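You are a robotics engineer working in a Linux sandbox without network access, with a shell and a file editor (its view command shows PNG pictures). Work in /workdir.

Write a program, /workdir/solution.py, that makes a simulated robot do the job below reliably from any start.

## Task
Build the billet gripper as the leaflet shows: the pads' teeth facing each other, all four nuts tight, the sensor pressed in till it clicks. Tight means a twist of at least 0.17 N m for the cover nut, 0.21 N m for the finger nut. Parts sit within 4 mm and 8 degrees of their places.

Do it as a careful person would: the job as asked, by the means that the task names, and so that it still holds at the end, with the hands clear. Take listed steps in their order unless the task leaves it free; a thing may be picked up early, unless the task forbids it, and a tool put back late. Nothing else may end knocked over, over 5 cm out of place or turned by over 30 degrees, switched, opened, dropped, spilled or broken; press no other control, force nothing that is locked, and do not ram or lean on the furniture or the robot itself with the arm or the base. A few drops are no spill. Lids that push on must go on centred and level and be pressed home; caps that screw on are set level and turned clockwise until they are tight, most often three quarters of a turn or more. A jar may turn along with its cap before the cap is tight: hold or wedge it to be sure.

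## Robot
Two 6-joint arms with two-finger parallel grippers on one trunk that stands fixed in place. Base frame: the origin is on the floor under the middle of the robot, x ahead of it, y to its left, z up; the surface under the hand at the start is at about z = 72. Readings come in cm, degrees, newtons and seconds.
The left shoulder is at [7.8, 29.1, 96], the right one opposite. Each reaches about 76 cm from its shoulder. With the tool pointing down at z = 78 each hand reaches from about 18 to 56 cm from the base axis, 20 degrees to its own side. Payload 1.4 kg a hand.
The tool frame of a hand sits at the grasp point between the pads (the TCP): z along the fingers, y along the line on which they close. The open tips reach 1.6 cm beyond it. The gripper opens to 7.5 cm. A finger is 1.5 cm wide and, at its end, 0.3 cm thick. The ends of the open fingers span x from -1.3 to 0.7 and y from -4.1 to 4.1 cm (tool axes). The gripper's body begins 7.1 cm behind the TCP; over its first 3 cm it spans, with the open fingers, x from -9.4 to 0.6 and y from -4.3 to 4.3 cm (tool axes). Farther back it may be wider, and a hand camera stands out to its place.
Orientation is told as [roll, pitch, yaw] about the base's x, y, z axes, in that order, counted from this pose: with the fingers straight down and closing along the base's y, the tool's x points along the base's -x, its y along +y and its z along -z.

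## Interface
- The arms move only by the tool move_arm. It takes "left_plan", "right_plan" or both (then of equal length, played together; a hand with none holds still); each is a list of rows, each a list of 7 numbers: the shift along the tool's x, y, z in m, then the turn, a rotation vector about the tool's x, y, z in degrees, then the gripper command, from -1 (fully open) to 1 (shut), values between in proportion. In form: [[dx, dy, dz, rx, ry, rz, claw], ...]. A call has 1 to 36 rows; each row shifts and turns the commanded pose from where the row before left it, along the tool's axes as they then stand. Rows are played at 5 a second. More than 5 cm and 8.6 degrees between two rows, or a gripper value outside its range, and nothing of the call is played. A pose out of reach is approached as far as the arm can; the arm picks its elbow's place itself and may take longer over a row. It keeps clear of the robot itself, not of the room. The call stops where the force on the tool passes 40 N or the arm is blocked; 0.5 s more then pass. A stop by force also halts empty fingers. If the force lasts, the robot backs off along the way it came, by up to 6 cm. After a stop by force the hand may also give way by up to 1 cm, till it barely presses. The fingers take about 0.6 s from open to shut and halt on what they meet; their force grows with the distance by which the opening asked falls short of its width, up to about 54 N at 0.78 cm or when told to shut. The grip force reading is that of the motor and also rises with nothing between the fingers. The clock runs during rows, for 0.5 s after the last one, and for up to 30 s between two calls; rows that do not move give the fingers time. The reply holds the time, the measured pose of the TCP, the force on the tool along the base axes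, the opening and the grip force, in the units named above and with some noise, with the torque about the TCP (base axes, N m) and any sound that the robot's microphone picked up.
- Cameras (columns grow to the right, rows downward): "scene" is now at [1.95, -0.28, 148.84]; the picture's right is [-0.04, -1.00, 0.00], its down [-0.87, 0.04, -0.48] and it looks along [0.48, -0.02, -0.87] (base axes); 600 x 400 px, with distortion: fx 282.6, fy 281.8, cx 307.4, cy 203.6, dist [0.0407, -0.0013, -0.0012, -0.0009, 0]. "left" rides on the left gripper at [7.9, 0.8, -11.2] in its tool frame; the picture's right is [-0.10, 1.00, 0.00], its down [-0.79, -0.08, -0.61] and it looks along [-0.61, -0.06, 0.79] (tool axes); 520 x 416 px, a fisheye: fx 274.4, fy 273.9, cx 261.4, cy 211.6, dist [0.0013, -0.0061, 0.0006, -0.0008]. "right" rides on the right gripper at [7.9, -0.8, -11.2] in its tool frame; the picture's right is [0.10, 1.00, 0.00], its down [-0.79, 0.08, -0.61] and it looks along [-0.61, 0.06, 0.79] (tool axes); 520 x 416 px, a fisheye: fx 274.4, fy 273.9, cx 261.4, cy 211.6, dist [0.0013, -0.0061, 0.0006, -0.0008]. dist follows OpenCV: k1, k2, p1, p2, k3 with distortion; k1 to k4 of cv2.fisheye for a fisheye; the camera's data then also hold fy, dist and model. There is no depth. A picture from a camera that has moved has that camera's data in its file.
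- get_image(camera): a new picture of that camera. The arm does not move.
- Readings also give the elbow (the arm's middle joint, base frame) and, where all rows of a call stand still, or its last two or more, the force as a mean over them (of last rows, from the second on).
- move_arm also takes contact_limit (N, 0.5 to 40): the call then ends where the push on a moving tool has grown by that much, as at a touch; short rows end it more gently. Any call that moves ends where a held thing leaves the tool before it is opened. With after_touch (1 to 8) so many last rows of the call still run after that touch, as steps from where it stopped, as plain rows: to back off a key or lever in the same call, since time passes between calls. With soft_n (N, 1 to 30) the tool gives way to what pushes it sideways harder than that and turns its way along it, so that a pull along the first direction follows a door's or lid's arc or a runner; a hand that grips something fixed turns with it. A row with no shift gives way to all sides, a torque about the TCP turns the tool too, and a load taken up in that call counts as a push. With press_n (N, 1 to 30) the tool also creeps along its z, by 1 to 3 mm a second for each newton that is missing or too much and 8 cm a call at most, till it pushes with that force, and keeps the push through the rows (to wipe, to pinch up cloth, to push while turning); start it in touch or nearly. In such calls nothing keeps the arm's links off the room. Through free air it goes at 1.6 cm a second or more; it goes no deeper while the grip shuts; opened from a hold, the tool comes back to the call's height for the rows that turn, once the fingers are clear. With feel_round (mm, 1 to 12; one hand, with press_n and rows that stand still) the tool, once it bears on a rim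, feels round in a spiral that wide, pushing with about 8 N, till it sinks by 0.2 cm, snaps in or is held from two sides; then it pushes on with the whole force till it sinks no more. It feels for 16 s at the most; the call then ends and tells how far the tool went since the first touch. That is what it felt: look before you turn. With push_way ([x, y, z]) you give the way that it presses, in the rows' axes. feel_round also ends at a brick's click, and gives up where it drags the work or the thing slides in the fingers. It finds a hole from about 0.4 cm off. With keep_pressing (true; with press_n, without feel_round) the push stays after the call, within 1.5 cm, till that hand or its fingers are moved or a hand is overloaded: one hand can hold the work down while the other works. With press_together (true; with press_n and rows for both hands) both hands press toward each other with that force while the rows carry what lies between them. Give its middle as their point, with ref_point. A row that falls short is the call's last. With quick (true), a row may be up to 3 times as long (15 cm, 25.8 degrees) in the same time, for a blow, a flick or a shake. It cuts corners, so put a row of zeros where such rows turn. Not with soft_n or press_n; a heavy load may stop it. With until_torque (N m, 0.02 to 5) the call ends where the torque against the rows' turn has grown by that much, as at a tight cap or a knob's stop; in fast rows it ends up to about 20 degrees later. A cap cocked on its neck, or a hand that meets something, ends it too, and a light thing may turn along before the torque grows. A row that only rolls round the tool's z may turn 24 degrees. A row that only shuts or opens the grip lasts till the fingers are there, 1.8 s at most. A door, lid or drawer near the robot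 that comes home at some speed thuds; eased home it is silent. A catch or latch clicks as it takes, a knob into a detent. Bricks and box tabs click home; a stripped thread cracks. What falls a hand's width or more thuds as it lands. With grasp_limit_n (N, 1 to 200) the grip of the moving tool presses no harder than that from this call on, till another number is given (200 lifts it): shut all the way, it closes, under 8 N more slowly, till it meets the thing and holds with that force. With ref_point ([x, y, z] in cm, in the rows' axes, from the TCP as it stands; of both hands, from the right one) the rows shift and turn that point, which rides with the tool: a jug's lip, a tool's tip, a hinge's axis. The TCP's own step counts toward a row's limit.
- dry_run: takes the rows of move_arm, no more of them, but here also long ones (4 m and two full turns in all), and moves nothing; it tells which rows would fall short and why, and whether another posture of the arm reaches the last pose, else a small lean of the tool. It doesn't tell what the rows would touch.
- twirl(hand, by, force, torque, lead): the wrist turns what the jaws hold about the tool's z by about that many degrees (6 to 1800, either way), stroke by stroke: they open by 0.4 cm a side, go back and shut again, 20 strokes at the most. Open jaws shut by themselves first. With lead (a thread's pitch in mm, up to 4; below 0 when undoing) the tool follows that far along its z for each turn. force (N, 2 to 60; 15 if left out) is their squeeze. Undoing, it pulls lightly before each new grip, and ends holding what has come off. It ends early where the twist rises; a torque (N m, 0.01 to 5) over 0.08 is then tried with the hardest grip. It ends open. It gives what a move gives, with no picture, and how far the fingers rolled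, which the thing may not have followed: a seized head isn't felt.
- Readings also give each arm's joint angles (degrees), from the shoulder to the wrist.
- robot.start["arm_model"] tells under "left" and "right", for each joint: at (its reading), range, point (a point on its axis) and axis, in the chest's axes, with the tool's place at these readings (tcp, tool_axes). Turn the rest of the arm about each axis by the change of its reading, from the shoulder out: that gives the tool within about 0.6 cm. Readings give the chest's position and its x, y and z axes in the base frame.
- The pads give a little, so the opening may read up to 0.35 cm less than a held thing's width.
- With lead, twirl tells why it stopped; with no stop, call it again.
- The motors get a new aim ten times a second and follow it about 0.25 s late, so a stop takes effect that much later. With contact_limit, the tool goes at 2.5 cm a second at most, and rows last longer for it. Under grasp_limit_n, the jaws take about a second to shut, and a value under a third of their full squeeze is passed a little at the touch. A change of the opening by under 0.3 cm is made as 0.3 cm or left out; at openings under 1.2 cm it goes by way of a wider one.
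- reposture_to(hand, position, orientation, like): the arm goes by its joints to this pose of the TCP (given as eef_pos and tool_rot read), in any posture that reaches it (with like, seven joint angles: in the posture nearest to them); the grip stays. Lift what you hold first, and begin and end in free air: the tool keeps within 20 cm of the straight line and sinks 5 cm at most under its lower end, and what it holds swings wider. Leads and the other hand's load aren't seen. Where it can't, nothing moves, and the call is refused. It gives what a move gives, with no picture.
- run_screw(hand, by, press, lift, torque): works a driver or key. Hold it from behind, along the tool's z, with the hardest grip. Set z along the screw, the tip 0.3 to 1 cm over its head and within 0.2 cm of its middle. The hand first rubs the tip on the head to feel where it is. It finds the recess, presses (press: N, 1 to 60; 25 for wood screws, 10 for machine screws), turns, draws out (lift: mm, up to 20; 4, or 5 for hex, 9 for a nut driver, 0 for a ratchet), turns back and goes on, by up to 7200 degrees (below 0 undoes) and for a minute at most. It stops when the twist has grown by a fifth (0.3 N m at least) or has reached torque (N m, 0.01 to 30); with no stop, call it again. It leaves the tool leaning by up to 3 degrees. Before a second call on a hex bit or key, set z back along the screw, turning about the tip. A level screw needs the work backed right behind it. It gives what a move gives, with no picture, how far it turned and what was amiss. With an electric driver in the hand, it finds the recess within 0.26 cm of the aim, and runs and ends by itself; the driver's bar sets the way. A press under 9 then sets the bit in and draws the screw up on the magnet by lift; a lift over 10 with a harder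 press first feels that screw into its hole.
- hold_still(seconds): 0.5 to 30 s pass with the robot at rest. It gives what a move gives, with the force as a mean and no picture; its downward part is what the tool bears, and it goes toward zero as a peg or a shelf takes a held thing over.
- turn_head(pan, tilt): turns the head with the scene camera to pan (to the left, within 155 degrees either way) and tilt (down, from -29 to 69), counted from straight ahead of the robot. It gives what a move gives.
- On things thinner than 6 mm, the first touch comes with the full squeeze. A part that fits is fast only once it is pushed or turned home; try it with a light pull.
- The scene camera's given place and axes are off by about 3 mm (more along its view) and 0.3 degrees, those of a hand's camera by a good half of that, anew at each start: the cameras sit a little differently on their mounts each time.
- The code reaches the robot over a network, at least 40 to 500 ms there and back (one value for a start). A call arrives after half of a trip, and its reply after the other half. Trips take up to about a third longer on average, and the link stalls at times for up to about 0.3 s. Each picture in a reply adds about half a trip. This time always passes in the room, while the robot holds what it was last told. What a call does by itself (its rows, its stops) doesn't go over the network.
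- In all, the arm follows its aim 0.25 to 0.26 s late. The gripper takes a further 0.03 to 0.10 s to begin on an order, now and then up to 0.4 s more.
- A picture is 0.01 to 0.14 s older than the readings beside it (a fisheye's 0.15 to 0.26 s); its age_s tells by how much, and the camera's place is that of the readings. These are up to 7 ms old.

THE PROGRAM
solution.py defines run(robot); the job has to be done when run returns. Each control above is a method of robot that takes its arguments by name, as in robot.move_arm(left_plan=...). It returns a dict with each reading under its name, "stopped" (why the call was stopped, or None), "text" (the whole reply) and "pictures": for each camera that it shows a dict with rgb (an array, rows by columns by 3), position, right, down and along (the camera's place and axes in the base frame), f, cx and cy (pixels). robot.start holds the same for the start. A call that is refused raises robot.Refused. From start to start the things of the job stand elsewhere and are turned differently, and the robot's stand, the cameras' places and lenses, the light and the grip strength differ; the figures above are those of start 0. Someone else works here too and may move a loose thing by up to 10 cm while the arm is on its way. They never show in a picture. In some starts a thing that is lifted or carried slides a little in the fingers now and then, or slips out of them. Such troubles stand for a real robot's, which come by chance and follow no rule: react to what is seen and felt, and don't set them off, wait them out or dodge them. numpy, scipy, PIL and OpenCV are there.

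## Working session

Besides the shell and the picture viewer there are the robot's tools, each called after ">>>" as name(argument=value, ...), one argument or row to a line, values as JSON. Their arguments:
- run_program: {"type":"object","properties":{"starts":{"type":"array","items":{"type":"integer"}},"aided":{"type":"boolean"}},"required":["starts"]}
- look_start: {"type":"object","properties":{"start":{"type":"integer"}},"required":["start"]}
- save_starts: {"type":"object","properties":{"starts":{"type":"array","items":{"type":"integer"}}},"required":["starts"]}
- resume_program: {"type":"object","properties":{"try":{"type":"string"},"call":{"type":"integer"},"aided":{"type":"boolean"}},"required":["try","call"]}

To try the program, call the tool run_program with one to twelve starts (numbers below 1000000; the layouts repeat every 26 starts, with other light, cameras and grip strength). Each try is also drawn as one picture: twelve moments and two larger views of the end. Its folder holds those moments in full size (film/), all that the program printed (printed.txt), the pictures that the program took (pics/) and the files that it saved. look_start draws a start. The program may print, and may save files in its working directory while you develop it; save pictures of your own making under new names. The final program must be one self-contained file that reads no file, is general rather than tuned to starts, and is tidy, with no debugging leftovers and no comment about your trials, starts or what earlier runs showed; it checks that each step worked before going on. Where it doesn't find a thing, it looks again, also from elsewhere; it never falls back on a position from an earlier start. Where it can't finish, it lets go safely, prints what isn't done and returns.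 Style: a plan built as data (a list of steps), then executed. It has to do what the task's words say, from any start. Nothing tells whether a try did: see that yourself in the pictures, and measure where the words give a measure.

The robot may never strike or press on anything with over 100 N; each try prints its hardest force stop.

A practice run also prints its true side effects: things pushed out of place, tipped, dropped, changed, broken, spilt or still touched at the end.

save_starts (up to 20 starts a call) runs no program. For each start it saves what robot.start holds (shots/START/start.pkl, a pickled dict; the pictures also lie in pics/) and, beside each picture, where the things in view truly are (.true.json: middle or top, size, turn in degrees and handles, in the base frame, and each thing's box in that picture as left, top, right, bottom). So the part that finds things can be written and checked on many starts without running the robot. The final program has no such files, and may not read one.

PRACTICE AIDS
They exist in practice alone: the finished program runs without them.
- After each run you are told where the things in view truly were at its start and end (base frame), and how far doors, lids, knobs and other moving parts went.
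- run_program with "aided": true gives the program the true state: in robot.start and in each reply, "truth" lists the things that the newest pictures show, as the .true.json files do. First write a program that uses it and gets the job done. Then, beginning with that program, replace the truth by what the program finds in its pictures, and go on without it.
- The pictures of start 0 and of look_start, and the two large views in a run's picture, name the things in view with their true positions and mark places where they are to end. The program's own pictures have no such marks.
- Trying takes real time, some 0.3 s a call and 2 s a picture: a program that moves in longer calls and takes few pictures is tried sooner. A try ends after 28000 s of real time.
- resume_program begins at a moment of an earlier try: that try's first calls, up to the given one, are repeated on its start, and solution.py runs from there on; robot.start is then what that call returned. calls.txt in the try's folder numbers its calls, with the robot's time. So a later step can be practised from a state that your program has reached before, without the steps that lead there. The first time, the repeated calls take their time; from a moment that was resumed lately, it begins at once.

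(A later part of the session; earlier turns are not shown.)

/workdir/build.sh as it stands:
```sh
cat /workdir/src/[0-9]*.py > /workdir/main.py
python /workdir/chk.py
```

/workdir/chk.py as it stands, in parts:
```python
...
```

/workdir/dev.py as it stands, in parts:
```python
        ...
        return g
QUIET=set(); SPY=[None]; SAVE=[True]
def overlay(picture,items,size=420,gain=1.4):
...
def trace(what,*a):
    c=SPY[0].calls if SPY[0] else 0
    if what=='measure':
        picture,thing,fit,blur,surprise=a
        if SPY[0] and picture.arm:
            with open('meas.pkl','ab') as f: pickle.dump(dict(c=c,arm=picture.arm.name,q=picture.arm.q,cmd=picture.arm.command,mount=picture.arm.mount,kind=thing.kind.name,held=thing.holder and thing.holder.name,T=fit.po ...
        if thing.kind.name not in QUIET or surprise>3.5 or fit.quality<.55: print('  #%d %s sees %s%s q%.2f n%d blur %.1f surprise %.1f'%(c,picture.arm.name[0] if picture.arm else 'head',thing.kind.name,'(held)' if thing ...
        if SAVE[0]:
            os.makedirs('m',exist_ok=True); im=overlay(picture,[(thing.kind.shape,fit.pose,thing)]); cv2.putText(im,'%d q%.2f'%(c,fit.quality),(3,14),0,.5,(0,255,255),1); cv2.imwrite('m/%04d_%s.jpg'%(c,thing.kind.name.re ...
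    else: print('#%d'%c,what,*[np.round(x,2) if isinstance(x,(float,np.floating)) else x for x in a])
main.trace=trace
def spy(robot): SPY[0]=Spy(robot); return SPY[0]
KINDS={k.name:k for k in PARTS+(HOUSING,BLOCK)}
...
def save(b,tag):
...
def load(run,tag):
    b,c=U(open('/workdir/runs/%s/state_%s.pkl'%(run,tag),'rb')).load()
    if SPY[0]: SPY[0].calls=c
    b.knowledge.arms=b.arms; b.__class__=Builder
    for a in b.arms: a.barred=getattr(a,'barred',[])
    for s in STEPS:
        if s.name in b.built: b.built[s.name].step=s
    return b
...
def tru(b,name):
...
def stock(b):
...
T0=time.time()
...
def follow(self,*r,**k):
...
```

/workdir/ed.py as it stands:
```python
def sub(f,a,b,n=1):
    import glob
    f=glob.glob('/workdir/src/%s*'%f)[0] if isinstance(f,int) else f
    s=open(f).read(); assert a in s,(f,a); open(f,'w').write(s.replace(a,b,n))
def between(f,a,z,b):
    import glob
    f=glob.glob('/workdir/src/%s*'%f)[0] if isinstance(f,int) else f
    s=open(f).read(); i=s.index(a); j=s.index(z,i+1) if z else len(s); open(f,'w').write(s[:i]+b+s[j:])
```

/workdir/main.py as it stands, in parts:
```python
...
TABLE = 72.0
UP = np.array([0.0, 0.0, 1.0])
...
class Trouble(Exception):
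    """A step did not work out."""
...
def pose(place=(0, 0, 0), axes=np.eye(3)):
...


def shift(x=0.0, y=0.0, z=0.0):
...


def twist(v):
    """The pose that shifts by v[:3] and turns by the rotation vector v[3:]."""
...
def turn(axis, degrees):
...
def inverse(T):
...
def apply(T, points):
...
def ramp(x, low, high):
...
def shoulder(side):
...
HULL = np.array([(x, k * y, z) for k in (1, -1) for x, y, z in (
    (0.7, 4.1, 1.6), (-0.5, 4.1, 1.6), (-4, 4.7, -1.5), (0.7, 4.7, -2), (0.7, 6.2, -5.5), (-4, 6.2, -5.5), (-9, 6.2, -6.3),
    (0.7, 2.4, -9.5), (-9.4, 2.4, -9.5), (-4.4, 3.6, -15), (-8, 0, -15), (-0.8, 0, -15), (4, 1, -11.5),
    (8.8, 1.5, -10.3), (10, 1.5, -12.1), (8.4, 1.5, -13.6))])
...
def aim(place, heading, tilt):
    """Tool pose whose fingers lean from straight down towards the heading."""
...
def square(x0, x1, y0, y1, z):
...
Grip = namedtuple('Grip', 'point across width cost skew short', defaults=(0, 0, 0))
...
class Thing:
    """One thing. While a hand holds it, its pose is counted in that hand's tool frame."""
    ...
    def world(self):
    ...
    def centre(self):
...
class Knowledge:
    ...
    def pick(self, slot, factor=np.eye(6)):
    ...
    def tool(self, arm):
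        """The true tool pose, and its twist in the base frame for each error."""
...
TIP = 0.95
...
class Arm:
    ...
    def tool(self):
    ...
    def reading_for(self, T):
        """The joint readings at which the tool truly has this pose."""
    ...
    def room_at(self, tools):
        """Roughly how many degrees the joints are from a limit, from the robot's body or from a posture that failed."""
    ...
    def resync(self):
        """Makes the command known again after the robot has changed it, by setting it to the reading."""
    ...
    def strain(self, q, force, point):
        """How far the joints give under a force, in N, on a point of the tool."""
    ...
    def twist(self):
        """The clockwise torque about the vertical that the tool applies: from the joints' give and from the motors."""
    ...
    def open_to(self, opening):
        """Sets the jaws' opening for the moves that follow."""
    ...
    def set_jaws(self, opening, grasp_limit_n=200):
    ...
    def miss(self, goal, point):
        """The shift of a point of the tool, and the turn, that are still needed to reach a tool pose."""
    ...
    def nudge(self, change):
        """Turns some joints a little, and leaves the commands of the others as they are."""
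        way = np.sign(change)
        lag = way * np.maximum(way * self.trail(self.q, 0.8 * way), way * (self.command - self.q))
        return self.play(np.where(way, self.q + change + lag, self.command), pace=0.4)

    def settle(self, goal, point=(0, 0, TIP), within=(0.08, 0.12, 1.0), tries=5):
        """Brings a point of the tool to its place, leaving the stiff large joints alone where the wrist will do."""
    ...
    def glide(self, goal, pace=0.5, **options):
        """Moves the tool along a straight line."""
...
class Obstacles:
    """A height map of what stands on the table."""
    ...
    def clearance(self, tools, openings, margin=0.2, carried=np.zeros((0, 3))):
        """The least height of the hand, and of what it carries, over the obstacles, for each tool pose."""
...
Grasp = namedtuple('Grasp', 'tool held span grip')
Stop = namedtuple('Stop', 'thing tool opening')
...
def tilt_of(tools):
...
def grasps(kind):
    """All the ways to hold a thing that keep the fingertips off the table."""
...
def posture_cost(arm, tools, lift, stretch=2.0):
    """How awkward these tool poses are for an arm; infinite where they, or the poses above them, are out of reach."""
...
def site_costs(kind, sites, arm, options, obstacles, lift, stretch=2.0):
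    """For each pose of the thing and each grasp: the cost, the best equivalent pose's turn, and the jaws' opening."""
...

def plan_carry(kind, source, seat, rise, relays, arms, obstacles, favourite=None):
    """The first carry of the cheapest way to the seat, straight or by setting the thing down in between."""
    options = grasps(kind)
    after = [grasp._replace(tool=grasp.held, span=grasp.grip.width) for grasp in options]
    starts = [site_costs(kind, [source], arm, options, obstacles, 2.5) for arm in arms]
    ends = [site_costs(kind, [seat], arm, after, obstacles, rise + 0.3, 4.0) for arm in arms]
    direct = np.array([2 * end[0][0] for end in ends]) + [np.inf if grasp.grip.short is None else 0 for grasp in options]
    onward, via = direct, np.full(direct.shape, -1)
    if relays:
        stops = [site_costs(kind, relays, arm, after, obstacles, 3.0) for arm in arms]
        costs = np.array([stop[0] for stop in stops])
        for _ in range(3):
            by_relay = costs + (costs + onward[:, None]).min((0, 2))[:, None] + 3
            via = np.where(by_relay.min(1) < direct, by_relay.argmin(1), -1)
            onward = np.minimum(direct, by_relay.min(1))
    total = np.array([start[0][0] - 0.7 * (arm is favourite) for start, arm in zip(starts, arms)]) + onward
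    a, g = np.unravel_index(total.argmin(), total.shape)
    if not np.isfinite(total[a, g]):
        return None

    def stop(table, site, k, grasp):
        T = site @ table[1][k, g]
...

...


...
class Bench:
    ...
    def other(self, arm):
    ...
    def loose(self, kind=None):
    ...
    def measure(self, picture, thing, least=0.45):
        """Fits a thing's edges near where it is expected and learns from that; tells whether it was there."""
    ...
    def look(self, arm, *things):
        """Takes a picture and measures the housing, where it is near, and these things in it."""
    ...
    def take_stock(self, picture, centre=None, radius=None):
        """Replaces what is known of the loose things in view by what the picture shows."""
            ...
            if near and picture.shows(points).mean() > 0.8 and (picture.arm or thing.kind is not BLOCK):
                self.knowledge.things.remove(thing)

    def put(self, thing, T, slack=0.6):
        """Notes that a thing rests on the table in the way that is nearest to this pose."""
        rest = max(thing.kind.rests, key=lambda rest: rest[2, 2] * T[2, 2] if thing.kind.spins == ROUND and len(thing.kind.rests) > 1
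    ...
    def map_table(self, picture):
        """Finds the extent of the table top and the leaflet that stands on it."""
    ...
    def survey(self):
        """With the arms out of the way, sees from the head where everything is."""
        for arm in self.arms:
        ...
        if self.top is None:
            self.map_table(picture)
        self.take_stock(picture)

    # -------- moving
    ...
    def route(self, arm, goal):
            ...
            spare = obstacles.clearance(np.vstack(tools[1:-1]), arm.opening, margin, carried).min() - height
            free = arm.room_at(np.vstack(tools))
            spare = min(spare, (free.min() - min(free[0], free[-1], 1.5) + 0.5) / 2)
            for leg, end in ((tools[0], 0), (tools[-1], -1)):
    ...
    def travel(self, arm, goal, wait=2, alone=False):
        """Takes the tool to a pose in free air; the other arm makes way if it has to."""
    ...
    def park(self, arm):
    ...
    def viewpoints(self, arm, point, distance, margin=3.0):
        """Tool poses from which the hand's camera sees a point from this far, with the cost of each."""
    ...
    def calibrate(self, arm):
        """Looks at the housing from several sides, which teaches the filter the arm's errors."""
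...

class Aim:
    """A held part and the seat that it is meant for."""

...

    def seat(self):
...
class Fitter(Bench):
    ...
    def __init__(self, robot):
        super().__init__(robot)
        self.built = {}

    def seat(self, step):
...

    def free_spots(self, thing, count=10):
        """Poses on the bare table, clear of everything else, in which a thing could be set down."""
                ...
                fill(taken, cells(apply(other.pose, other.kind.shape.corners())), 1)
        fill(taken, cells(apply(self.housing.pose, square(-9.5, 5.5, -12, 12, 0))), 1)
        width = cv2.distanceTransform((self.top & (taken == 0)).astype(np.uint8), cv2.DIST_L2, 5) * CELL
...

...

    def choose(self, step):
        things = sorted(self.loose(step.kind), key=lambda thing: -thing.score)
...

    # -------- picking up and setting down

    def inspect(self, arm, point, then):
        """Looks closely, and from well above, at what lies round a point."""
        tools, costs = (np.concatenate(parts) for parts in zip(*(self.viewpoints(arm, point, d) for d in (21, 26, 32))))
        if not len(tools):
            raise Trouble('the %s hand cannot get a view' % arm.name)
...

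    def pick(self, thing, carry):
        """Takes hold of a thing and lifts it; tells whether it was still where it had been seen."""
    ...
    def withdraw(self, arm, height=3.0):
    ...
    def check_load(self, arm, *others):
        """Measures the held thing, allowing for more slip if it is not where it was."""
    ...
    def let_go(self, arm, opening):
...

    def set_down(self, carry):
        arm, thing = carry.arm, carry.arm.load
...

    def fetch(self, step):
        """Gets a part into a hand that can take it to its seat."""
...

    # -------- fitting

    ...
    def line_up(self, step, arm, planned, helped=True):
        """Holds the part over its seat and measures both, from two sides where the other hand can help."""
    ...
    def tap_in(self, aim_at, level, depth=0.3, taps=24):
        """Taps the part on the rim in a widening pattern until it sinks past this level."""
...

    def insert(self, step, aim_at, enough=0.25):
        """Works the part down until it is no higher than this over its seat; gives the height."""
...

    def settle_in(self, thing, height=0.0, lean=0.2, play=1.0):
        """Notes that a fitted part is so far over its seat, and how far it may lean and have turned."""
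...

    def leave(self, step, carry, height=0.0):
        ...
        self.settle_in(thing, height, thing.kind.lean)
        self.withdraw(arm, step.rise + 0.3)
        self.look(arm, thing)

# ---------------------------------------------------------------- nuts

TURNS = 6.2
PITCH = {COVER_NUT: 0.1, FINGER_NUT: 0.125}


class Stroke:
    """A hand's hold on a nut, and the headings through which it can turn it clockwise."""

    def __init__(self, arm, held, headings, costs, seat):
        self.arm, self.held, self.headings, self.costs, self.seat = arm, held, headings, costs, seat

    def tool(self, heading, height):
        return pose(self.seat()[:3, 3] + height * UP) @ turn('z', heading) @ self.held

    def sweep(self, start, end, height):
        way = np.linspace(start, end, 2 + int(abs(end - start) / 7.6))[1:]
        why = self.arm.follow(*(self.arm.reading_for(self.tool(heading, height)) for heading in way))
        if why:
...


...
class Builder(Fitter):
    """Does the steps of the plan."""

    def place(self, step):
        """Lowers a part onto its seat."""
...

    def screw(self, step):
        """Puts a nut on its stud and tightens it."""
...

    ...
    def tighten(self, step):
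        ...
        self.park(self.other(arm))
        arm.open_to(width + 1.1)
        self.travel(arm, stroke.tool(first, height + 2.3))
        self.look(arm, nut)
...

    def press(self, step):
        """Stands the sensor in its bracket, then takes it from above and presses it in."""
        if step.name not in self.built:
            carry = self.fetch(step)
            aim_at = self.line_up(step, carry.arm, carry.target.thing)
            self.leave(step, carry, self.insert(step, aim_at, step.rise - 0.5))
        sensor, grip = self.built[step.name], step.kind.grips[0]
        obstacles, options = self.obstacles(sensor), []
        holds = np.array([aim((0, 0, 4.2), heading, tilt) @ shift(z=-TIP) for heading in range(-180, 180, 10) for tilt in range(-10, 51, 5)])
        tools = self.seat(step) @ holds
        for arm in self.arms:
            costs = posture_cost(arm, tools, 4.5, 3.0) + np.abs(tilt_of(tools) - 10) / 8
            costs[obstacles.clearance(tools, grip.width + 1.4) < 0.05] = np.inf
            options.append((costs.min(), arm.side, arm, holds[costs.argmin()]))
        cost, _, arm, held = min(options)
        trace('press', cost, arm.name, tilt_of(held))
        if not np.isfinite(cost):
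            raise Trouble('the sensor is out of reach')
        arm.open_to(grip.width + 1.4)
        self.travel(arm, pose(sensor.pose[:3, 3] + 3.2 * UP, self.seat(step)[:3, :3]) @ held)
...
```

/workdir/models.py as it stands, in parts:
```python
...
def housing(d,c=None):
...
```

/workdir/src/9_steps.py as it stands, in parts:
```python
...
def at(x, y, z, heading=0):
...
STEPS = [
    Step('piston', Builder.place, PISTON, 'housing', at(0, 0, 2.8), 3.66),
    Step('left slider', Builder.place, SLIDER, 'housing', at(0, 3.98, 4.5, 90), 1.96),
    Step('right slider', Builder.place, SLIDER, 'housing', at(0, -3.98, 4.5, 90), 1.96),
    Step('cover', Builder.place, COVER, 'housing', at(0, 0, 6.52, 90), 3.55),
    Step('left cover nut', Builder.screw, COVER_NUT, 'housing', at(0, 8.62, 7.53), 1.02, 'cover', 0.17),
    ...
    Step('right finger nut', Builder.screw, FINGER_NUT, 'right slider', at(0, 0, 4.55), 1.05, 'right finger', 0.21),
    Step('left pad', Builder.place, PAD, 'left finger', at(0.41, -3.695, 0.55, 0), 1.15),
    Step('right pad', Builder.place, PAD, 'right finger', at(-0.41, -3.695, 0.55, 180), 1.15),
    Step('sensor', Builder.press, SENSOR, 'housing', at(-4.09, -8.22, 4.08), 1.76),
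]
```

View /workdir/runs/035_start0/s_sens.png

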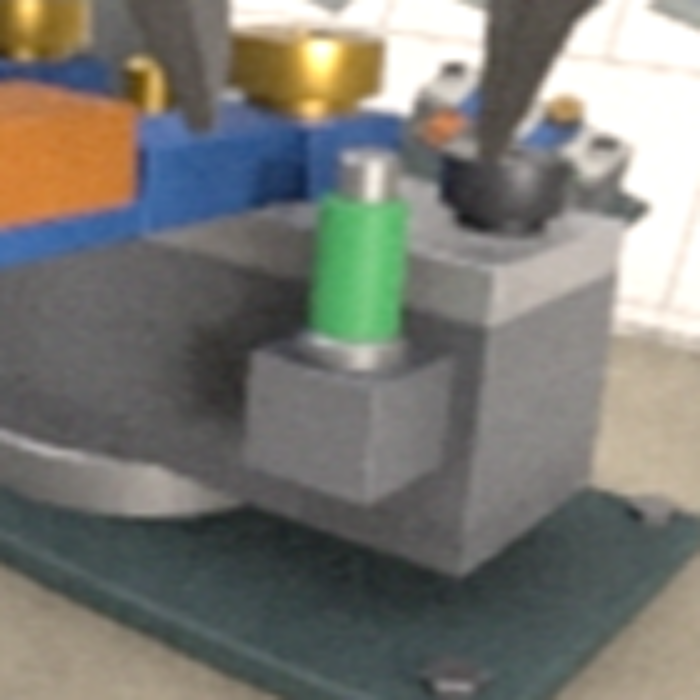

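```bash
cd /workdir && cat > e1.py <<'EOF'
from ed import *
# ---- planner
sub(5,"def plan_carry(kind, source, seat, rise, relays, arms, obstacles, favourite=None):","def plan_carry(kind, source, seat, rise, relays, arms, obstacles, favourite=None, aside=False):")
sub(5,"    ends = [site_costs(kind, [seat], arm, after, obstacles, rise + 0.3, 4.0) for arm in arms]","""    seated = [grasp._replace(tool=shift(z=grasp.grip.short or 0) @ grasp.tool) for grasp in after]
    ends = [site_costs(kind, [seat], arm, seated, obstacles, rise + 0.3, 4.0) for arm in arms]""")
sub(5,"""            onward = np.minimum(direct, by_relay.min(1))
""","""            onward = np.minimum(direct, by_relay.min(1))
        if aside:
            onward, via = by_relay.min(1), by_relay.argmin(1)
""")
# ---- routes keep high
sub(6,"""            free = arm.room_at(np.vstack(tools))
""","""            if distance > 10:
                lowest = (np.vstack(tools[1:-1])[:, 2] @ np.c_[np.vstack([HULL, carried]), np.ones(len(HULL) + len(carried))].T).min()
                spare = min(spare, (lowest - TABLE - 7.5) / 12)
            free = arm.room_at(np.vstack(tools))
""")
# ---- fitter
sub(7,"def free_spots(self, thing, count=10):","def free_spots(self, thing, berth=0.0, count=10):")
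sub(7,"square(-9.5, 5.5, -12, 12, 0)","square(-9.5 - berth, 5.5 + berth, -12 - berth, 12 + berth, 0)")
between(7,"    def choose(self, step):","    # -------- picking",'''    def spares(self, kind):
        """The likeliest loose things of a kind, no more of them than are still needed."""
        needed = kind.count - sum(thing.kind is kind for thing in self.built.values())
        return sorted(self.loose(kind), key=lambda thing: -thing.score)[:needed]

    def choose(self, step):
        if not self.spares(step.kind):
            self.search(step.kind)
        carries = [(thing, self.plan(thing, step)) for thing in self.spares(step.kind)]
        carries = [(thing, carry) for thing, carry in carries if carry]
        if not carries:
            self.inspect_any(self.spares(step.kind)[0].centre())
            raise Trouble('no %s is within reach' % step.kind.name)
        return min(carries, key=lambda pair: pair[1].cost)

    def search(self, kind):
        """Looks for a missing thing with the head, then with the hands: first where the head's view is blocked."""
        hidden = self.allowed & ~self.survey()
        points = places()[::32, ::32][self.allowed[::32, ::32]]
        dark = cv2.GaussianBlur(hidden.astype(np.float32), (0, 0), 20)[::32, ::32][self.allowed[::32, ::32]]
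        merit = np.minimum(dark, 0.15) - np.linalg.norm(points - self.housing.centre(), axis=1) / 200
        if kind in self.last_seen:
            merit += 0.5 * ramp(np.linalg.norm((points - self.last_seen[kind])[:, :2], axis=1), 25, 0)
        while not self.spares(kind):
            if not np.isfinite(merit.max()):
                raise Trouble('no %s is to be seen' % kind.name)
            point = points[merit.argmax()]
            merit[np.linalg.norm(points - point, axis=1) < (13 if self.inspect_any(point) else 1)] = -np.inf

    def inspect_any(self, point):
        """Looks at a place with the nearer hand that can; tells whether one could."""
        for arm in sorted(self.arms, key=lambda arm: np.linalg.norm(shoulder(arm.side) - point)):
            try:
                return self.inspect(arm, point, arm.tool())
            except Trouble:
                continue
        return None

''')
sub(7,"        self.built = {}\n","        self.built, self.last_seen = {}, {}\n")
sub(7,"for d in (21, 26, 32))))\n        if not len(tools):","for d in (21, 26, 32, 39))))\n        if not len(tools):")
sub(6,'''        """With the arms out of the way, sees from the head where everything is."""''','''        """With the arms out of the way, sees from the head where everything is; gives the places in plain view."""''')
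sub(6,'''            self.map_table(picture)
        self.take_stock(picture)
''','''            self.map_table(picture)
        return self.take_stock(picture).seen > 0
''')
sub(6,'''                self.knowledge.things.remove(thing)

    def put''','''                self.knowledge.things.remove(thing)
        return view

    def put''')
between(7,"    def fetch(self, step):","    # -------- fitting",'''    def take(self, thing, carry, plan):
        """Looks closely at a thing, plans again with what that shows, and picks it up; gives the carry if it worked."""
        self.last_seen[thing.kind] = thing.centre()
        picture = self.inspect(carry.arm, thing.centre(), carry.source.tool)
        carry = thing in self.loose() and self.measure(picture, thing) and plan(carry.arm)
        trace('carry', thing.kind.name, *((carry.arm.name, carry.cost, 'final' if carry.final else 'relay', carry.grasp.grip, tilt_of(carry.source.tool), tilt_of(carry.target.tool)) if carry else ['none']))
        return carry if carry and self.pick(thing, carry) else None

    def fetch(self, step):
        """Gets a part into a hand that can take it to its seat."""
        for _ in range(12):
            thing, carry = self.choose(step)
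            carry = self.take(thing, carry, lambda arm: self.plan(thing, step, arm))
            if carry and carry.final:
                return carry
            if carry:
                self.set_down(carry.arm, carry.target)
        raise Trouble('the %s could not be picked up' % step.kind.name)

    def clear_for(self, steps):
        """Moves aside the parts that the growing assembly would put out of reach."""
        for k, step in enumerate(steps):
            coming = [Thing(early.kind, self.housing.pose @ place_in_housing(early), None) for early in steps[:k]]
            for thing in self.spares(step.kind):
                if np.linalg.norm(thing.centre() - self.housing.centre()) > 22 + thing.kind.size.max() / 2:
                    continue
                later = Obstacles([self.housing] + coming, self.wall, TABLE)
                if min(site_costs(thing.kind, [thing.pose], arm, grasps(thing.kind), later, 2.5)[0].min() for arm in self.arms) < 3:
                    continue

                def plan(favourite=None):
                    return plan_carry(thing.kind, thing.pose, self.housing.pose @ place_in_housing(step), step.rise,
                                      self.free_spots(thing, 4), self.arms, self.obstacles(thing), favourite, aside=True)

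                carry = k and plan()
                carry = carry and self.take(thing, carry, plan)
                if carry:
                    self.set_down(carry.arm, carry.target)

    def put_back(self, arm):
        """Sets whatever a hand holds down on the nearest free spot."""
        thing, held = arm.load, inverse(arm.load.pose)
        spots = self.free_spots(thing)
        grasp = Grasp(held, held, arm.width, Grip(None, 0, arm.width))
        costs, spins, openings = site_costs(thing.kind, spots, arm, [grasp], self.obstacles(), 3.0) if spots else [[np.inf]] * 3
        k = np.argmin(costs)
        if not np.isfinite(costs[k]):
            raise Trouble('there is no place for the %s' % thing.kind.name)
        self.set_down(arm, Stop(spots[k] @ spins[k, 0], None, openings[k, 0]))

    def recover(self):
        """After a mishap: takes the hands clear, empties them and looks at everything anew."""
        for arm in self.arms:
            arm.resync()
            if arm.load and arm.opening < arm.width - 0.3:
                self.last_seen[arm.load.kind] = arm.tool()[:3, 3]
                self.knowledge.things.remove(arm.load)
                arm.load = None
            if not arm.load and arm.claw > 0.9:
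                arm.set_jaws(arm.opening + 1.0)
            if self.obstacles().clearance(arm.tool()[None], arm.opening, 1.2)[0] < 4:
                self.withdraw(arm, 4)
            if arm.load:
                self.put_back(arm)
        self.survey()

''')
between(7,"    def set_down(self, carry):","    def take(self",'''    def set_down(self, arm, target):
        thing = arm.load
        self.travel(arm, shift(z=3) @ target.thing @ inverse(thing.pose))
        self.check_load(arm)
        goal = target.thing @ inverse(thing.pose)
        arm.glide(shift(z=0.5) @ goal)
        arm.glide(shift(z=-0.15) @ goal, pace=0.1)
        where = thing.world()
        self.let_go(arm, target.opening)
        self.put(thing, where, 0.2)
        self.withdraw(arm)

''')
between(7,"    def insert(self","    def settle_in",'''    def insert(self, step, aim_at, short):
        """Works the part down to this height over its seat; tells whether it got there."""
        level = step.rise
        for _ in range(4):
            if not self.tap_in(aim_at, level):
                break
            aim_at.arm.glide(aim_at.tool(short - 0.4), pace=0.12)
            trace('down', aim_at.off())
            level = aim_at.off()[2]
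            if level < short + 0.25:
                return True
        return False

''')
between(7,"        self.withdraw(arm, step.rise + 0.3)",None,'''        self.withdraw(arm, step.rise + 0.3)
        if not self.confirm(arm, thing):
            self.last_seen[thing.kind] = thing.centre()
            self.knowledge.things.remove(self.built.pop(step.name))
            raise Trouble('the %s is not in its place' % step.name)

    def confirm(self, arm, thing):
        """Whether a fitted part is seen where it should be, from here or from two other sides."""
        point, eyes = apply(thing.pose, thing.kind.nose), []
        while not self.look(arm, thing)[1][0]:
            if len(eyes) == 2:
                return False
            eyes.append((arm.tool() @ arm.mount)[:3, 3])
            tools, costs = (np.concatenate(parts) for parts in zip(*(self.viewpoints(arm, point, d) for d in (19, 23, 28))))
            places = (tools @ arm.mount)[:, :3, 3]
            novelty = np.minimum(np.linalg.norm(places[:, None] - eyes, axis=2).min(1), 12)
            arm.claw = -1.0
            self.travel(arm, tools[np.argmax(novelty - costs - np.linalg.norm(places - point, axis=1) / 2 + places[:, 2] / 4)])
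        return True
''')
sub(7,"class Aim:",'''def place_in_housing(step):
    """Where the leaflet shows a step's part."""
    supports = [other for other in STEPS if other.name == step.support]
    return place_in_housing(supports[0]) @ step.seat if supports else step.seat


class Aim:''')
# ---- builder
between(8,"    def place(self, step):","    def screw",'''    def place(self, step, short=0.0):
        """Lowers a part onto its seat, or till it is this far short of it."""
        if step.name in self.built:
            return
        carry = self.fetch(step)
        for _ in range(2):
            if self.insert(step, self.line_up(step, carry.arm, carry.target.thing), short + carry.grasp.grip.short):
                return self.leave(step, carry, short)
        raise Trouble('the %s does not go in' % step.name)

    def come_down(self, arm, thing, goal, opening):
        """Brings the open jaws down round a fitted part; `goal` gives the tool's pose from what is known by then."""
        arm.open_to(opening)
        self.travel(arm, shift(z=2.3) @ goal())
        self.look(arm, thing)
        arm.settle(shift(z=2) @ goal(), within=(0.15, 0.4, 2))
        arm.glide(shift(z=0.1) @ goal())
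        arm.settle(goal(), within=(0.15, 0.25, 2), tries=2)

    def grip_fitted(self, thing, holds, width):
        """Grips a fitted part in the easiest and most upright of these ways; gives the arm."""
        obstacles, options, tools = self.obstacles(thing), [], thing.pose @ holds
        for arm in self.arms:
            costs = posture_cost(arm, tools, 2.5, 3.0) + np.abs(tilt_of(tools) - 10) / 8
            costs[obstacles.clearance(tools, width + 1.2) < 0.05] = np.inf
            options.append((costs.min(), arm.side, arm, holds[costs.argmin()]))
        cost, _, arm, held = min(options)
        trace('grip fitted', cost, arm.name, tilt_of(held))
        if not np.isfinite(cost):
            raise Trouble('the %s is out of reach' % thing.step.name)
        self.come_down(arm, thing, lambda: thing.pose @ held, width + 1.2)
        self.squeeze(arm, thing, width)
        return arm

    @staticmethod
    def squeeze(arm, thing, width, force=200):
        arm.set_jaws(0, grasp_limit_n=force)
        if not -0.45 < arm.opening - width < 0.25:
            raise Trouble('the jaws miss the %s' % thing.step.name)

    def fit_pad(self, step):
        """Puts a pad on its finger, and by the pad turns the finger back as far as its nut has dragged it round."""
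        self.place(step)
        pad, finger = self.built[step.name], self.built[step.support]
        holds = [(turn('z', flip) @ aim((0, 0, 1.1), 90, tilt) @ shift(z=-TIP)) for flip in (0, 90, 180, 270) for tilt in range(-10, 56, 5)]
        for _ in range(3):
            off = (inverse(self.housing.pose) @ pad.pose - place_in_housing(step))[1, 3]
            trace('pad off', off)
            if abs(off) < 0.22:
                return
            arm = self.grip_fitted(pad, np.array([held for held in holds if abs(held[0, 1]) > 0.9]), 3.0)
            start, way = arm.tool(), -np.sign(off) * self.housing.pose[:3, 1]
            for push in np.arange(0.4, 4, 0.25):
                arm.follow(arm.reading_for(pose(push * way) @ start), wait=1)
                trace('straighten', push, (arm.tool() - start)[:3, 3], arm.reply[arm.name + '_force'])
                if (apply(arm.tool(), (0, 0, TIP)) - apply(start, (0, 0, TIP))) @ way > abs(off) - 0.05:
                    break
            self.let_go(arm, 4.2)
            for thing, play in ((self.built[finger.step.support], 1.0), (finger, 2.0), (pad, 0.7)):
                self.settle_in(thing, 0, 0.4, play)
            self.withdraw(arm)
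            if not self.confirm(arm, pad):
                raise Trouble('the %s is not seen in its place' % step.name)
        raise Trouble('the %s stays off to one side' % step.name)

''')
sub(8,"        holds = [(turn('z', flip) @ aim((0, 0, 1.1), 90, tilt) @ shift(z=-TIP)) for flip in (0, 90, 180, 270) for tilt in range(-10, 56, 5)]\n","        holds = np.array([aim((0, 0, 1.1), heading, tilt) @ shift(z=-TIP) for heading in (90, -90) for tilt in range(-10, 56, 5)])\n")
sub(8,"np.array([held for held in holds if abs(held[0, 1]) > 0.9])","holds")
between(8,"        arm.open_to(width + 1.1)\n","    def press",'''        self.come_down(arm, nut, lambda: stroke.tool(first, height), width + 1.1)
        careful, lag = 0, np.zeros(3)
        for _ in range(int(10 * 360 / (first - last))):
            heading, force, tight = first, None, False
            while heading > last and not tight:
                if force != (200 if careful else 35):
                    force = 200 if careful else 35
                    self.squeeze(arm, nut, width, force)
                angle = min(heading - last, 4 if careful else max(15, 360 * (height / pitch - 0.7)))
                stroke.sweep(heading, heading - angle, height)
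                heading, height = heading - angle, max(height - pitch * angle / 360, 0)
                trace('stroke', heading, height * 10, arm.opening, arm.twist(), arm.reply[arm.name + '_torque'], arm.miss(stroke.tool(heading, height), (0, 0, TIP))[:3])
                tight = careful and arm.twist() > step.torque + 0.2
                careful = 6 if arm.twist() > 0.2 else max(careful - 1, 0)
                self.settle_in(nut, 0 if tight else height)
            self.let_go(arm, width + 1.1)
            if tight:
                self.settle_in(self.built[step.clamps], 0, 0.4, 2)
                self.withdraw(arm)
                if self.confirm(arm, nut):
                    return
                raise Trouble('the %s is stiff before it is down' % step.name)
            stroke.sweep(last, first, height, lag)
            lag += 0.7 * np.clip(arm.miss(stroke.tool(first, height), (0, 0, TIP))[:3], -0.4, 0.4)
            trace('start', arm.miss(stroke.tool(first, height), (0, 0, TIP))[:3])
            arm.settle(stroke.tool(first, height), within=(0.35, 0.4, 3), tries=3)
        raise Trouble('the %s does not get tight' % step.name)

''')
sub(8,"    def sweep(self, start, end, height):\n","    def sweep(self, start, end, height, lag=(0, 0, 0)):\n")
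sub(8,"self.arm.reading_for(self.tool(heading, height))","self.arm.reading_for(pose(lag) @ self.tool(heading, height))")
between(8,"    def press",None,'''    def press(self, step):
        """Stands the sensor in its bracket, then takes it from above and presses it in till it clicks."""
        self.place(step, 0.15)
        sensor, width = self.built[step.name], step.kind.grips[0].width
        holds = [aim((0, 0, 4.1), heading, tilt) @ shift(z=-TIP) for heading in range(-180, 180, 10) for tilt in range(-10, 51, 5)]
        arm, clicked = self.grip_fitted(sensor, np.array(holds), width), False
        for force in range(4, 35, 3):
            arm.play(arm.q + arm.strain(arm.q, -force * UP, (0, 0, TIP)), pace=0.3, wait=2)
            trace('push', force, arm.reply[arm.name + '_force'], arm.opening)
            if clicked:
                break
            clicked = self.heard('snap', 'click')
        arm.play(arm.q, pace=0.4)
        self.let_go(arm, width + 1.2)
        self.settle_in(sensor, 0 if clicked else 0.15)
        self.withdraw(arm, 2.5)
        if not (clicked and self.confirm(arm, sensor)):
            raise Trouble('the sensor has not clicked in')
''')
sub(8,"clicked = self.heard('snap', 'click')","clicked = 'snap' in arm.reply['text'] or 'click' in arm.reply['text']")
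sub(9,"'left pad', Builder.place","'left pad', Builder.fit_pad")
sub(9,"'right pad', Builder.place","'right pad', Builder.fit_pad")
sub(9,"at(-4.09, -8.22, 4.08), 1.76)","at(-4.09, -8.22, 4.22), 1.62)")
open('src/9_steps.py','a').write('''

def persist(builder, action, tries=4):
    """Does something, and after each mishap tidies up and does it again."""
    for k in range(tries):
        try:
            if k:
                builder.recover()
            return action()
        except (Trouble, builder.robot.Refused) as trouble:
            print('Trouble: %s.' % trouble)
    raise Trouble('gave up after %d tries' % tries)


def run(robot):
    builder, todo = Builder(robot), list(STEPS)
    try:
        persist(builder, builder.get_ready)
        persist(builder, lambda: builder.clear_for(STEPS))
        while todo:
            persist(builder, lambda: todo[0].action(builder, todo[0]))
            print('Done: %s.' % todo.pop(0).name)
            trace('done', builder, len(STEPS) - len(todo))
    except Trouble as trouble:
        print('Not done: %s (%s).' % (', '.join(step.name for step in todo), trouble))
    builder.finish()
''')
sub(8,'''    def place(self, step, short''','''    def get_ready(self):
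        self.survey()
        self.built['housing'] = self.housing
        for arm in self.arms:
            self.calibrate(arm)
            self.park(arm)
        trace('done', self, 0)

    def finish(self):
        """Leaves the hands empty and clear of the work."""
        try:
            if any(arm.load or arm.claw > 0.9 for arm in self.arms):
                self.recover()
            for arm in self.arms:
                self.park(arm)
        except (Trouble, self.robot.Refused) as trouble:
            print('The hands could not be put away: %s.' % trouble)

    def place(self, step, short''')
sub(4,"self.play(np.where(way, self.q + change + lag, self.command), pace=0.4)","self.play(np.where(way, self.q + change + lag, self.command), pace=0.4, wait=1)")
sub('dev.py',"    else: print('#%d'%c,what","""    elif what=='done':
        save(a[0],str(a[1]))
        if a[1]==0: stock(a[0])
        else: tru(a[0],TRUE[STEPS[a[1]-1].kind.name])
    else: print('#%d'%c,what""")
sub('dev.py',"QUIET=set()","TRUE={'piston':'piston','slider':'slider','cover':'plate','cover nut':'cover nut','finger':'gripper finger','finger nut':'finger nut','pad':'pad','sensor':'sensor'}\nQUIET=set()")
sub('dev.py',"    for a in b.arms: a.barred=getattr(a,'barred',[])\n","    for a in b.arms: a.barred=getattr(a,'barred',[])\n    b.last_seen=getattr(b,'last_seen',{})\n")
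open('dev.py','a').write('''
def go(robot,run=None,k=0,upto=13):
    robot=spy(robot); QUIET.update(KINDS)
    if run is None: return main.run(robot)
    b=load(run,str(k))
    if k==0: persist(b,lambda:b.clear_for(STEPS))
    for i in range(k,upto):
        persist(b,lambda:STEPS[i].action(b,STEPS[i])); trace('done',b,i+1)
    if upto==13: b.finish()
    return b
''')
EOF
python e1.py && sh build.sh && cat > solution.py <<'EOF'
import sys; sys.path.insert(0,'/workdir')
from dev import *
def run(robot):
    go(robot,'031_start0',10,12)
EOF
```

```text
(no output)
```

>>> resume_program(
  try="031_start0",
  call=985,
  aided=true,
)

```text
start 0: the program ran to its end; ended at 1795 s after 110 calls; force stops 0; side effects: none; picture: runs/036_start0/film.png
truly, at the start (base frame, cm): wedge piston middle [43.3, 30.2, 75.4], turned 148.0 degrees; cover plate middle [57.0, 30.2, 72.5], turned -58.0 degrees; jaw slider middle [47.1, -27.3, 74.8], turned -29.0 degrees; gripper finger middle [39.0, 17.6, 72.8], turned 94.0 degrees; toothed pad middle [33.6, -4.4, 72.8], turned -162.0 degrees; jaw slider middle [72.5, -29.4, 74.8], turned -133.0 degrees; gripper finger middle [40.1, 24.7, 72.8], turned -99.0 degrees; toothed pad middle [56.7, -36.6, 72.8], turned -154.0 degrees; cover nut middle [62.9, -18.6, 72.7], turned 8.0 degrees; finger nut middle [29.8, -33.5, 72.7], turned 145.0 degrees; cover nut middle [34.5, 11.5, 72.7], turned -35.0 degrees; finger nut middle [35.8, -32.0, 72.7], turned 116.0 degrees; jaw sensor middle [28.8, -19.5, 72.8], turned -141.0 degrees; short billet middle [39.8, -57.5, 73.6], turned -87.0 degrees; short billet middle [39.8, -66.0, 73.6], turned -94.0 degrees; short billet middle [52.8, -57.5, 73.6], turned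 88.0 degrees
truly, at the end (base frame, cm): wedge piston middle [50.9, -1.0, 78.2], turned 118.0 degrees; cover plate middle [50.8, -1.0, 79.1], turned -90.0 degrees; gripper finger middle [46.8, -5.0, 80.4], turned -90.0 degrees; toothed pad middle [43.2, 2.7, 80.9], turned -92.0 degrees; gripper finger middle [46.8, 3.1, 80.4], turned -91.0 degrees; toothed pad middle [43.1, -4.6, 80.9], turned 90.0 degrees; cover nut middle [50.8, -9.6, 80.3], turned 15.0 degrees; finger nut middle [50.7, -5.0, 81.9], turned -120.0 degrees; cover nut middle [50.8, 7.6, 80.3], turned -13.0 degrees; finger nut middle [50.7, 3.1, 81.9], turned 138.0 degrees; jaw sensor middle [28.8, -19.5, 72.8], turned -141.0 degrees; leaflet middle [80.4, -1.4, 85.3], turned -92.0 degrees
#987 carry pad left 0.26 final Grip(point=(0, 0, 1.0), across=90, width=3.0, cost=0, skew=0, short=0) 15.0 14.76
#998 pick miss [-0.01 -0.04  0.07  0.06  0.02  0.26]
#999 closed 2.94 3.0
#1003 hover [-0.27 -0.18  2.09  0.45  0.48  2.31]
#1005 witness [-0.27 -0.16  2.17  0.71  0.92  2.4 ]
#1006 lower [-0.13  0.07  1.36  0.45  0.49  0.04]
#1007 own [-0.07  0.08  1.39  0.4   0.37  0.05]
#1008 witness [-0.08  0.09  1.41  0.52  0.52  0.06]
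#1013 tap [0. 0.] [0.02 0.   0.12] [ 0.16 -0.09  0.12] [-0.08  0.08  0.34  0.65  1.14  0.12]
#1014 down [-0.05 -0.03 -0.08  0.11  0.3   0.02]
  #1018 l sees housing q0.72 n229 blur 0.8 surprise 3.9
#1018 pad off 0.42
#1018 grip fitted 0.13 left 10.0
#1027 straighten 0.4 [-0.09 -0.2   0.01] [-4.2, 4.0, 0.0]
#1028 straighten 0.65 [-0.07 -0.3   0.04] [-5.0, 3.7, 0.8]
#1029 straighten 0.9 [-0.06 -0.33  0.03] [-4.2, 3.1, -0.6]
#1030 straighten 1.15 [-0.06 -0.49  0.06] [-2.6, 3.5, 0.6]
#1034 pad off 0.18
== saved 11 at call 1034 time 1707.7 real 144
   TRUE toothed pad [43.2, 2.7, 80.9] -92.0 1
   TRUE toothed pad [56.7, -36.6, 72.8] -154.0 0
#1036 carry pad right 3.33 relay Grip(point=(-0.2, 0, 1.0), across=0, width=3.4, cost=0.3, skew=0, short=0) 20.0 20.0
#1045 pick miss [ 0.07  0.01  0.16  0.59 -0.05 -0.04]
#1046 closed 3.38 3.4
#1057 carry pad right -0.27 final Grip(point=(0, 0, 1.0), across=90, width=3.0, cost=0, skew=0, short=0) 10.01 9.9
  #1063 r sees housing q0.71 n223 blur 0.5 surprise 4.9
#1067 pick miss [-0.01  0.01  0.07 -0.2   0.02 -0.02]
#1068 closed 2.92 3.0
#1072 hover [-0.18  0.1   2.15 -0.06  0.5   0.19]
  #1074 l sees finger q0.60 n123 blur 0.6 surprise 5.9
#1074 witness [-0.07  0.08  2.   -0.21 -0.05  0.35]
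#1075 lower [-0.05  0.13  1.94  0.14 -0.03  0.26]
#1076 own [-0.04  0.17  1.95  0.09  0.11  0.17]
  #1077 l sees finger q0.59 n117 blur 0.3 surprise 3.9
#1077 witness [-0.04  0.17  1.92  0.02  0.02  0.31]
#1082 tap [0. 0.] [-0.04 -0.01  0.31] [-0.03 -0.16  0.13] [-0.06 -0.18  1.06 -1.16  0.24  0.13]
#1090 tap [-0.04  0.04] [0.01 0.02 0.22] [0.29 0.17 0.19] [ 0.03 -0.    0.31 -1.01  0.26  0.19]
#1091 down [ 0.05  0.   -0.03 -0.36 -0.44  0.17]
  #1095 r sees housing q0.72 n211 blur 0.9 surprise 3.6
#1095 pad off 0.04
== saved 12 at call 1095 time 1794.8 real 188
   TRUE toothed pad [43.2, 2.7, 80.9] -92.0 1
   TRUE toothed pad [43.1, -4.6, 80.9] 90.0 1
```

```bash
cd /workdir && cat > solution.py <<'EOF'
import sys; sys.path.insert(0,'/workdir')
from dev import *
def run(robot):
    with open('log.txt','w',buffering=1) as f:
        out,sys.stdout=sys.stdout,f
        try: go(robot)
        except Exception: traceback.print_exc(file=f)
        sys.stdout=out
    print(''.join(l for l in open('log.txt') if l.startswith(('Trouble','Not done','The hands','Traceback')))[-600:],'real %.0f'%(time.time()-T0))
EOF
```

```text
(no output)
```

>>> run_program(
  starts=[1,2,3,4],
  aided=true,
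)

```text
start 1: the program ran to its end; ended at 309 s after 184 calls; force stops 0; side effects: bg cover is still touched; picture: runs/037_start1/film.png
truly, at the start (base frame, cm): wedge piston middle [56.5, 19.2, 75.4], turned 70.0 degrees; cover plate middle [68.3, 39.0, 72.5], turned 95.0 degrees; jaw slider middle [30.3, -1.3, 74.8], turned 127.0 degrees; gripper finger middle [39.2, 33.9, 72.8], turned 96.0 degrees; toothed pad middle [57.1, -17.6, 72.8], turned 52.0 degrees; jaw slider middle [35.4, -19.6, 74.8], turned 38.0 degrees; gripper finger middle [40.9, 23.9, 72.8], turned -169.0 degrees; toothed pad middle [54.3, -27.2, 72.8], turned 115.0 degrees; cover nut middle [36.6, 4.2, 72.7], turned 148.0 degrees; finger nut middle [50.9, -14.1, 72.7], turned -34.0 degrees; cover nut middle [41.4, -24.7, 72.7], turned 177.0 degrees; finger nut middle [39.1, -4.4, 72.7], turned 12.0 degrees; jaw sensor middle [37.5, -11.1, 72.8], turned -90.0 degrees
truly, at the end (base frame, cm): wedge piston middle [50.8, 4.0, 78.2], turned 55.0 degrees; cover plate middle [71.8, 38.5, 76.5], turned 96.0 degrees; jaw slider middle [50.8, 0.2, 79.4], turned 90.0 degrees; gripper finger middle [39.2, 33.9, 72.8], turned 96.0 degrees; toothed pad middle [57.1, -17.6, 72.8], turned 52.0 degrees; jaw slider middle [50.8, 7.9, 79.4], turned 90.0 degrees; gripper finger middle [40.9, 23.9, 72.8], turned -169.0 degrees; toothed pad middle [54.3, -27.2, 72.8], turned 115.0 degrees; cover nut middle [36.6, 4.2, 72.7], turned 148.0 degrees; finger nut middle [50.9, -14.1, 72.7], turned -34.0 degrees; finger nut middle [39.1, -4.4, 72.7], turned 12.0 degrees; jaw sensor middle [37.5, -11.1, 72.8], turned -90.0 degrees; leaflet middle [73.3, 3.7, 85.3], turned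 -97.0 degrees
Trouble: the left hand was stopped: stopped in row 6 (left hand): the held thing left the tool; the commanded pose is now the measured one.
Trouble: no free way for the left hand.
Trouble: no free way for the left hand.
Trouble: no free way for the left hand.
Trouble: no free way for the left hand.
Not done: cover, left cover nut, right cover nut, left finger, right finger, left finger nut, right finger nut, left pad, right pad, sensor (gave up after 4 tries).
The hands could not be put away: no free way for the left hand.
 real 155

start 2: the program ran to its end; ended at 634 s after 342 calls; force stops 0; side effects: bg cover nut0 is still touched; picture: runs/037_start2/film.png
truly, at the start (base frame, cm): wedge piston middle [60.2, 24.7, 75.4], turned -122.0 degrees; cover plate middle [39.0, 44.0, 72.5], turned 175.0 degrees; jaw slider middle [61.2, -0.6, 74.8], turned 127.0 degrees; gripper finger middle [36.5, 26.5, 72.8], turned 140.0 degrees; toothed pad middle [51.2, -8.0, 72.8], turned -100.0 degrees; jaw slider middle [38.3, -25.3, 74.8], turned 48.0 degrees; gripper finger middle [56.8, 37.0, 72.8], turned 106.0 degrees; toothed pad middle [58.5, -28.3, 72.8], turned -116.0 degrees; cover nut middle [62.4, 12.1, 72.7], turned 141.0 degrees; finger nut middle [35.1, -14.8, 72.7], turned 116.0 degrees; cover nut middle [37.7, 17.7, 72.7], turned 149.0 degrees; finger nut middle [40.3, 0.6, 72.7], turned -36.0 degrees; jaw sensor middle [44.0, -14.4, 72.8], turned -147.0 degrees; short billet middle [39.8, -47.5, 73.6], turned -87.0 degrees; short billet middle [39.8, -56.0, 73.6], turned -94.0 degrees; short billet middle [52.8, -47.5, 73.6], turned 88.0 degrees
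truly, at the end (base frame, cm): wedge piston middle [50.8, 8.9, 78.2], turned -151.0 degrees; cover plate middle [50.9, 8.9, 79.1], turned 90.0 degrees; jaw slider middle [50.8, 5.1, 79.4], turned 91.0 degrees; gripper finger middle [36.5, 26.5, 72.8], turned 140.0 degrees; toothed pad middle [51.2, -8.0, 72.8], turned -100.0 degrees; jaw slider middle [50.8, 12.9, 79.4], turned 90.0 degrees; gripper finger middle [56.8, 37.0, 72.8], turned 106.0 degrees; toothed pad middle [58.5, -28.3, 72.8], turned -116.0 degrees; cover nut middle [61.7, 12.2, 82.1], turned 141.0 degrees; finger nut middle [35.1, -14.8, 72.7], turned 116.0 degrees; cover nut middle [50.8, 17.6, 80.3], turned -163.0 degrees; finger nut middle [40.3, 0.6, 72.7], turned -36.0 degrees; jaw sensor middle [44.0, -14.4, 72.8], turned -147.0 degrees; leaflet middle [78.4, 4.5, 85.3], turned -82.0 degrees; short billet middle [39.8, -56.0, 73.6], turned -94.0 degrees; short billet middle [39.8, -47.5, 73.6], turned -87.0 degrees
Trouble: the right hand was stopped on its way: stopped in row 3 (right hand): the held thing left the tool; the commanded pose is now the measured one.
Trouble: no free way for the left hand.
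Trouble: no free way for the left hand.
Trouble: no free way for the left hand.
Trouble: there is no place for the cover nut.
Not done: right cover nut, left finger, right finger, left finger nut, right finger nut, left pad, right pad, sensor (gave up after 4 tries).
The hands could not be put away: there is no place for the cover nut.
 real 287

start 3: the program ran to its end; ended at 1314 s after 830 calls; force stops 0; side effects: none; picture: runs/037_start3/film.png
truly, at the start (base frame, cm): wedge piston middle [45.3, 18.2, 75.4], turned 107.0 degrees; cover plate middle [57.9, 32.5, 72.5], turned -64.0 degrees; jaw slider middle [71.9, -1.2, 74.8], turned 99.0 degrees; gripper finger middle [37.8, 22.4, 72.8], turned -34.0 degrees; toothed pad middle [64.5, -33.0, 72.8], turned -13.0 degrees; jaw slider middle [70.6, -16.5, 74.8], turned 92.0 degrees; gripper finger middle [67.5, 13.3, 72.8], turned 31.0 degrees; toothed pad middle [55.2, -13.2, 72.8], turned 101.0 degrees; cover nut middle [38.1, 2.1, 72.7], turned 152.0 degrees; finger nut middle [34.1, -21.4, 72.7], turned -177.0 degrees; cover nut middle [47.7, -17.5, 72.7], turned -34.0 degrees; finger nut middle [44.6, -26.3, 72.7], turned 42.0 degrees; jaw sensor middle [44.6, -2.0, 72.8], turned -144.0 degrees; short billet middle [44.8, -52.5, 73.6], turned -87.0 degrees; short billet middle [44.8, -61.0, 73.6], turned -94.0 degrees; short billet middle [57.8, -52.5, 73.6], turned 88.0 degrees
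truly, at the end (base frame, cm): wedge piston middle [55.9, 4.0, 78.2], turned 93.0 degrees; cover plate middle [57.9, 32.5, 72.5], turned -64.0 degrees; jaw slider middle [55.8, 7.7, 79.4], turned 90.0 degrees; gripper finger middle [37.8, 22.4, 72.8], turned -34.0 degrees; toothed pad middle [64.5, -33.0, 72.8], turned -13.0 degrees; jaw slider middle [55.9, 0.2, 79.4], turned 90.0 degrees; gripper finger middle [67.5, 13.3, 72.8], turned 31.0 degrees; toothed pad middle [55.2, -13.2, 72.8], turned 101.0 degrees; cover nut middle [38.1, 2.1, 72.7], turned 152.0 degrees; finger nut middle [34.1, -21.4, 72.7], turned -177.0 degrees; cover nut middle [47.7, -17.5, 72.7], turned -34.0 degrees; finger nut middle [44.6, -26.3, 72.7], turned 42.0 degrees; jaw sensor middle [35.8, -6.5, 72.8], turned -151.0 degrees; short billet middle [44.8, -52.5, 73.6], turned -87.0 degrees; short billet middle [44.8, -61.0, 73.6], turned -94.0 degrees; short billet middle [57.8, -52.5, 73.6], turned 88.0 degrees
Trouble: the right hand was stopped on its way: stopped in row 6 (right hand): the held thing left the tool; the commanded pose is now the measured one.
Trouble: the right slider does not go in.
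Trouble: the cover could not be picked up.
Trouble: the cover could not be picked up.
Trouble: the cover could not be picked up.
Trouble: the cover could not be picked up.
Not done: cover, left cover nut, right cover nut, left finger, right finger, left finger nut, right finger nut, left pad, right pad, sensor (gave up after 4 tries).
 real 577

start 4: the program ran to its end; ended at 2209 s after 1234 calls; force stops 0; side effects: none; picture: runs/037_start4/film.png
truly, at the start (base frame, cm): wedge piston middle [55.6, 17.0, 75.4], turned 119.0 degrees; cover plate middle [46.5, 26.2, 72.5], turned -169.0 degrees; jaw slider middle [45.8, -26.8, 74.8], turned -134.0 degrees; gripper finger middle [66.8, 14.0, 72.8], turned -170.0 degrees; toothed pad middle [44.3, -10.5, 72.8], turned 154.0 degrees; jaw slider middle [43.1, -47.5, 74.8], turned -37.0 degrees; gripper finger middle [33.8, -9.3, 72.8], turned 7.0 degrees; toothed pad middle [71.8, -29.8, 72.8], turned -163.0 degrees; cover nut middle [39.3, -4.8, 72.7], turned 33.0 degrees; finger nut middle [33.1, -21.4, 72.7], turned -70.0 degrees; cover nut middle [54.3, -25.2, 72.7], turned 147.0 degrees; finger nut middle [67.0, -14.5, 72.7], turned -124.0 degrees; jaw sensor middle [39.0, -29.0, 72.8], turned 84.0 degrees
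truly, at the end (base frame, cm): wedge piston middle [55.8, -6.0, 78.2], turned 103.0 degrees; cover plate middle [55.9, -6.0, 79.1], turned -90.0 degrees; jaw slider middle [55.8, -1.9, 79.4], turned -90.0 degrees; gripper finger middle [51.8, -9.9, 80.4], turned -90.0 degrees; toothed pad middle [48.2, -9.5, 80.9], turned 89.0 degrees; jaw slider middle [55.8, -9.9, 79.4], turned -90.0 degrees; gripper finger middle [51.9, -1.9, 80.4], turned -91.0 degrees; toothed pad middle [48.1, -2.3, 80.9], turned -91.0 degrees; cover nut middle [55.8, 2.6, 80.3], turned 38.0 degrees; finger nut middle [55.7, -1.9, 81.9], turned -76.0 degrees; cover nut middle [55.8, -14.6, 80.3], turned 165.0 degrees; finger nut middle [55.7, -9.9, 81.9], turned -130.0 degrees; jaw sensor middle [51.7, -14.2, 78.8], turned 100.0 degrees; short billet middle [44.8, -62.5, 73.6], turned -87.0 degrees; short billet middle [44.8, -71.0, 73.6], turned -94.0 degrees; short billet middle [57.8, -62.5, 73.6], turned 88.0 degrees
Trouble: the left hand falls short of its goal.
 real 988
```

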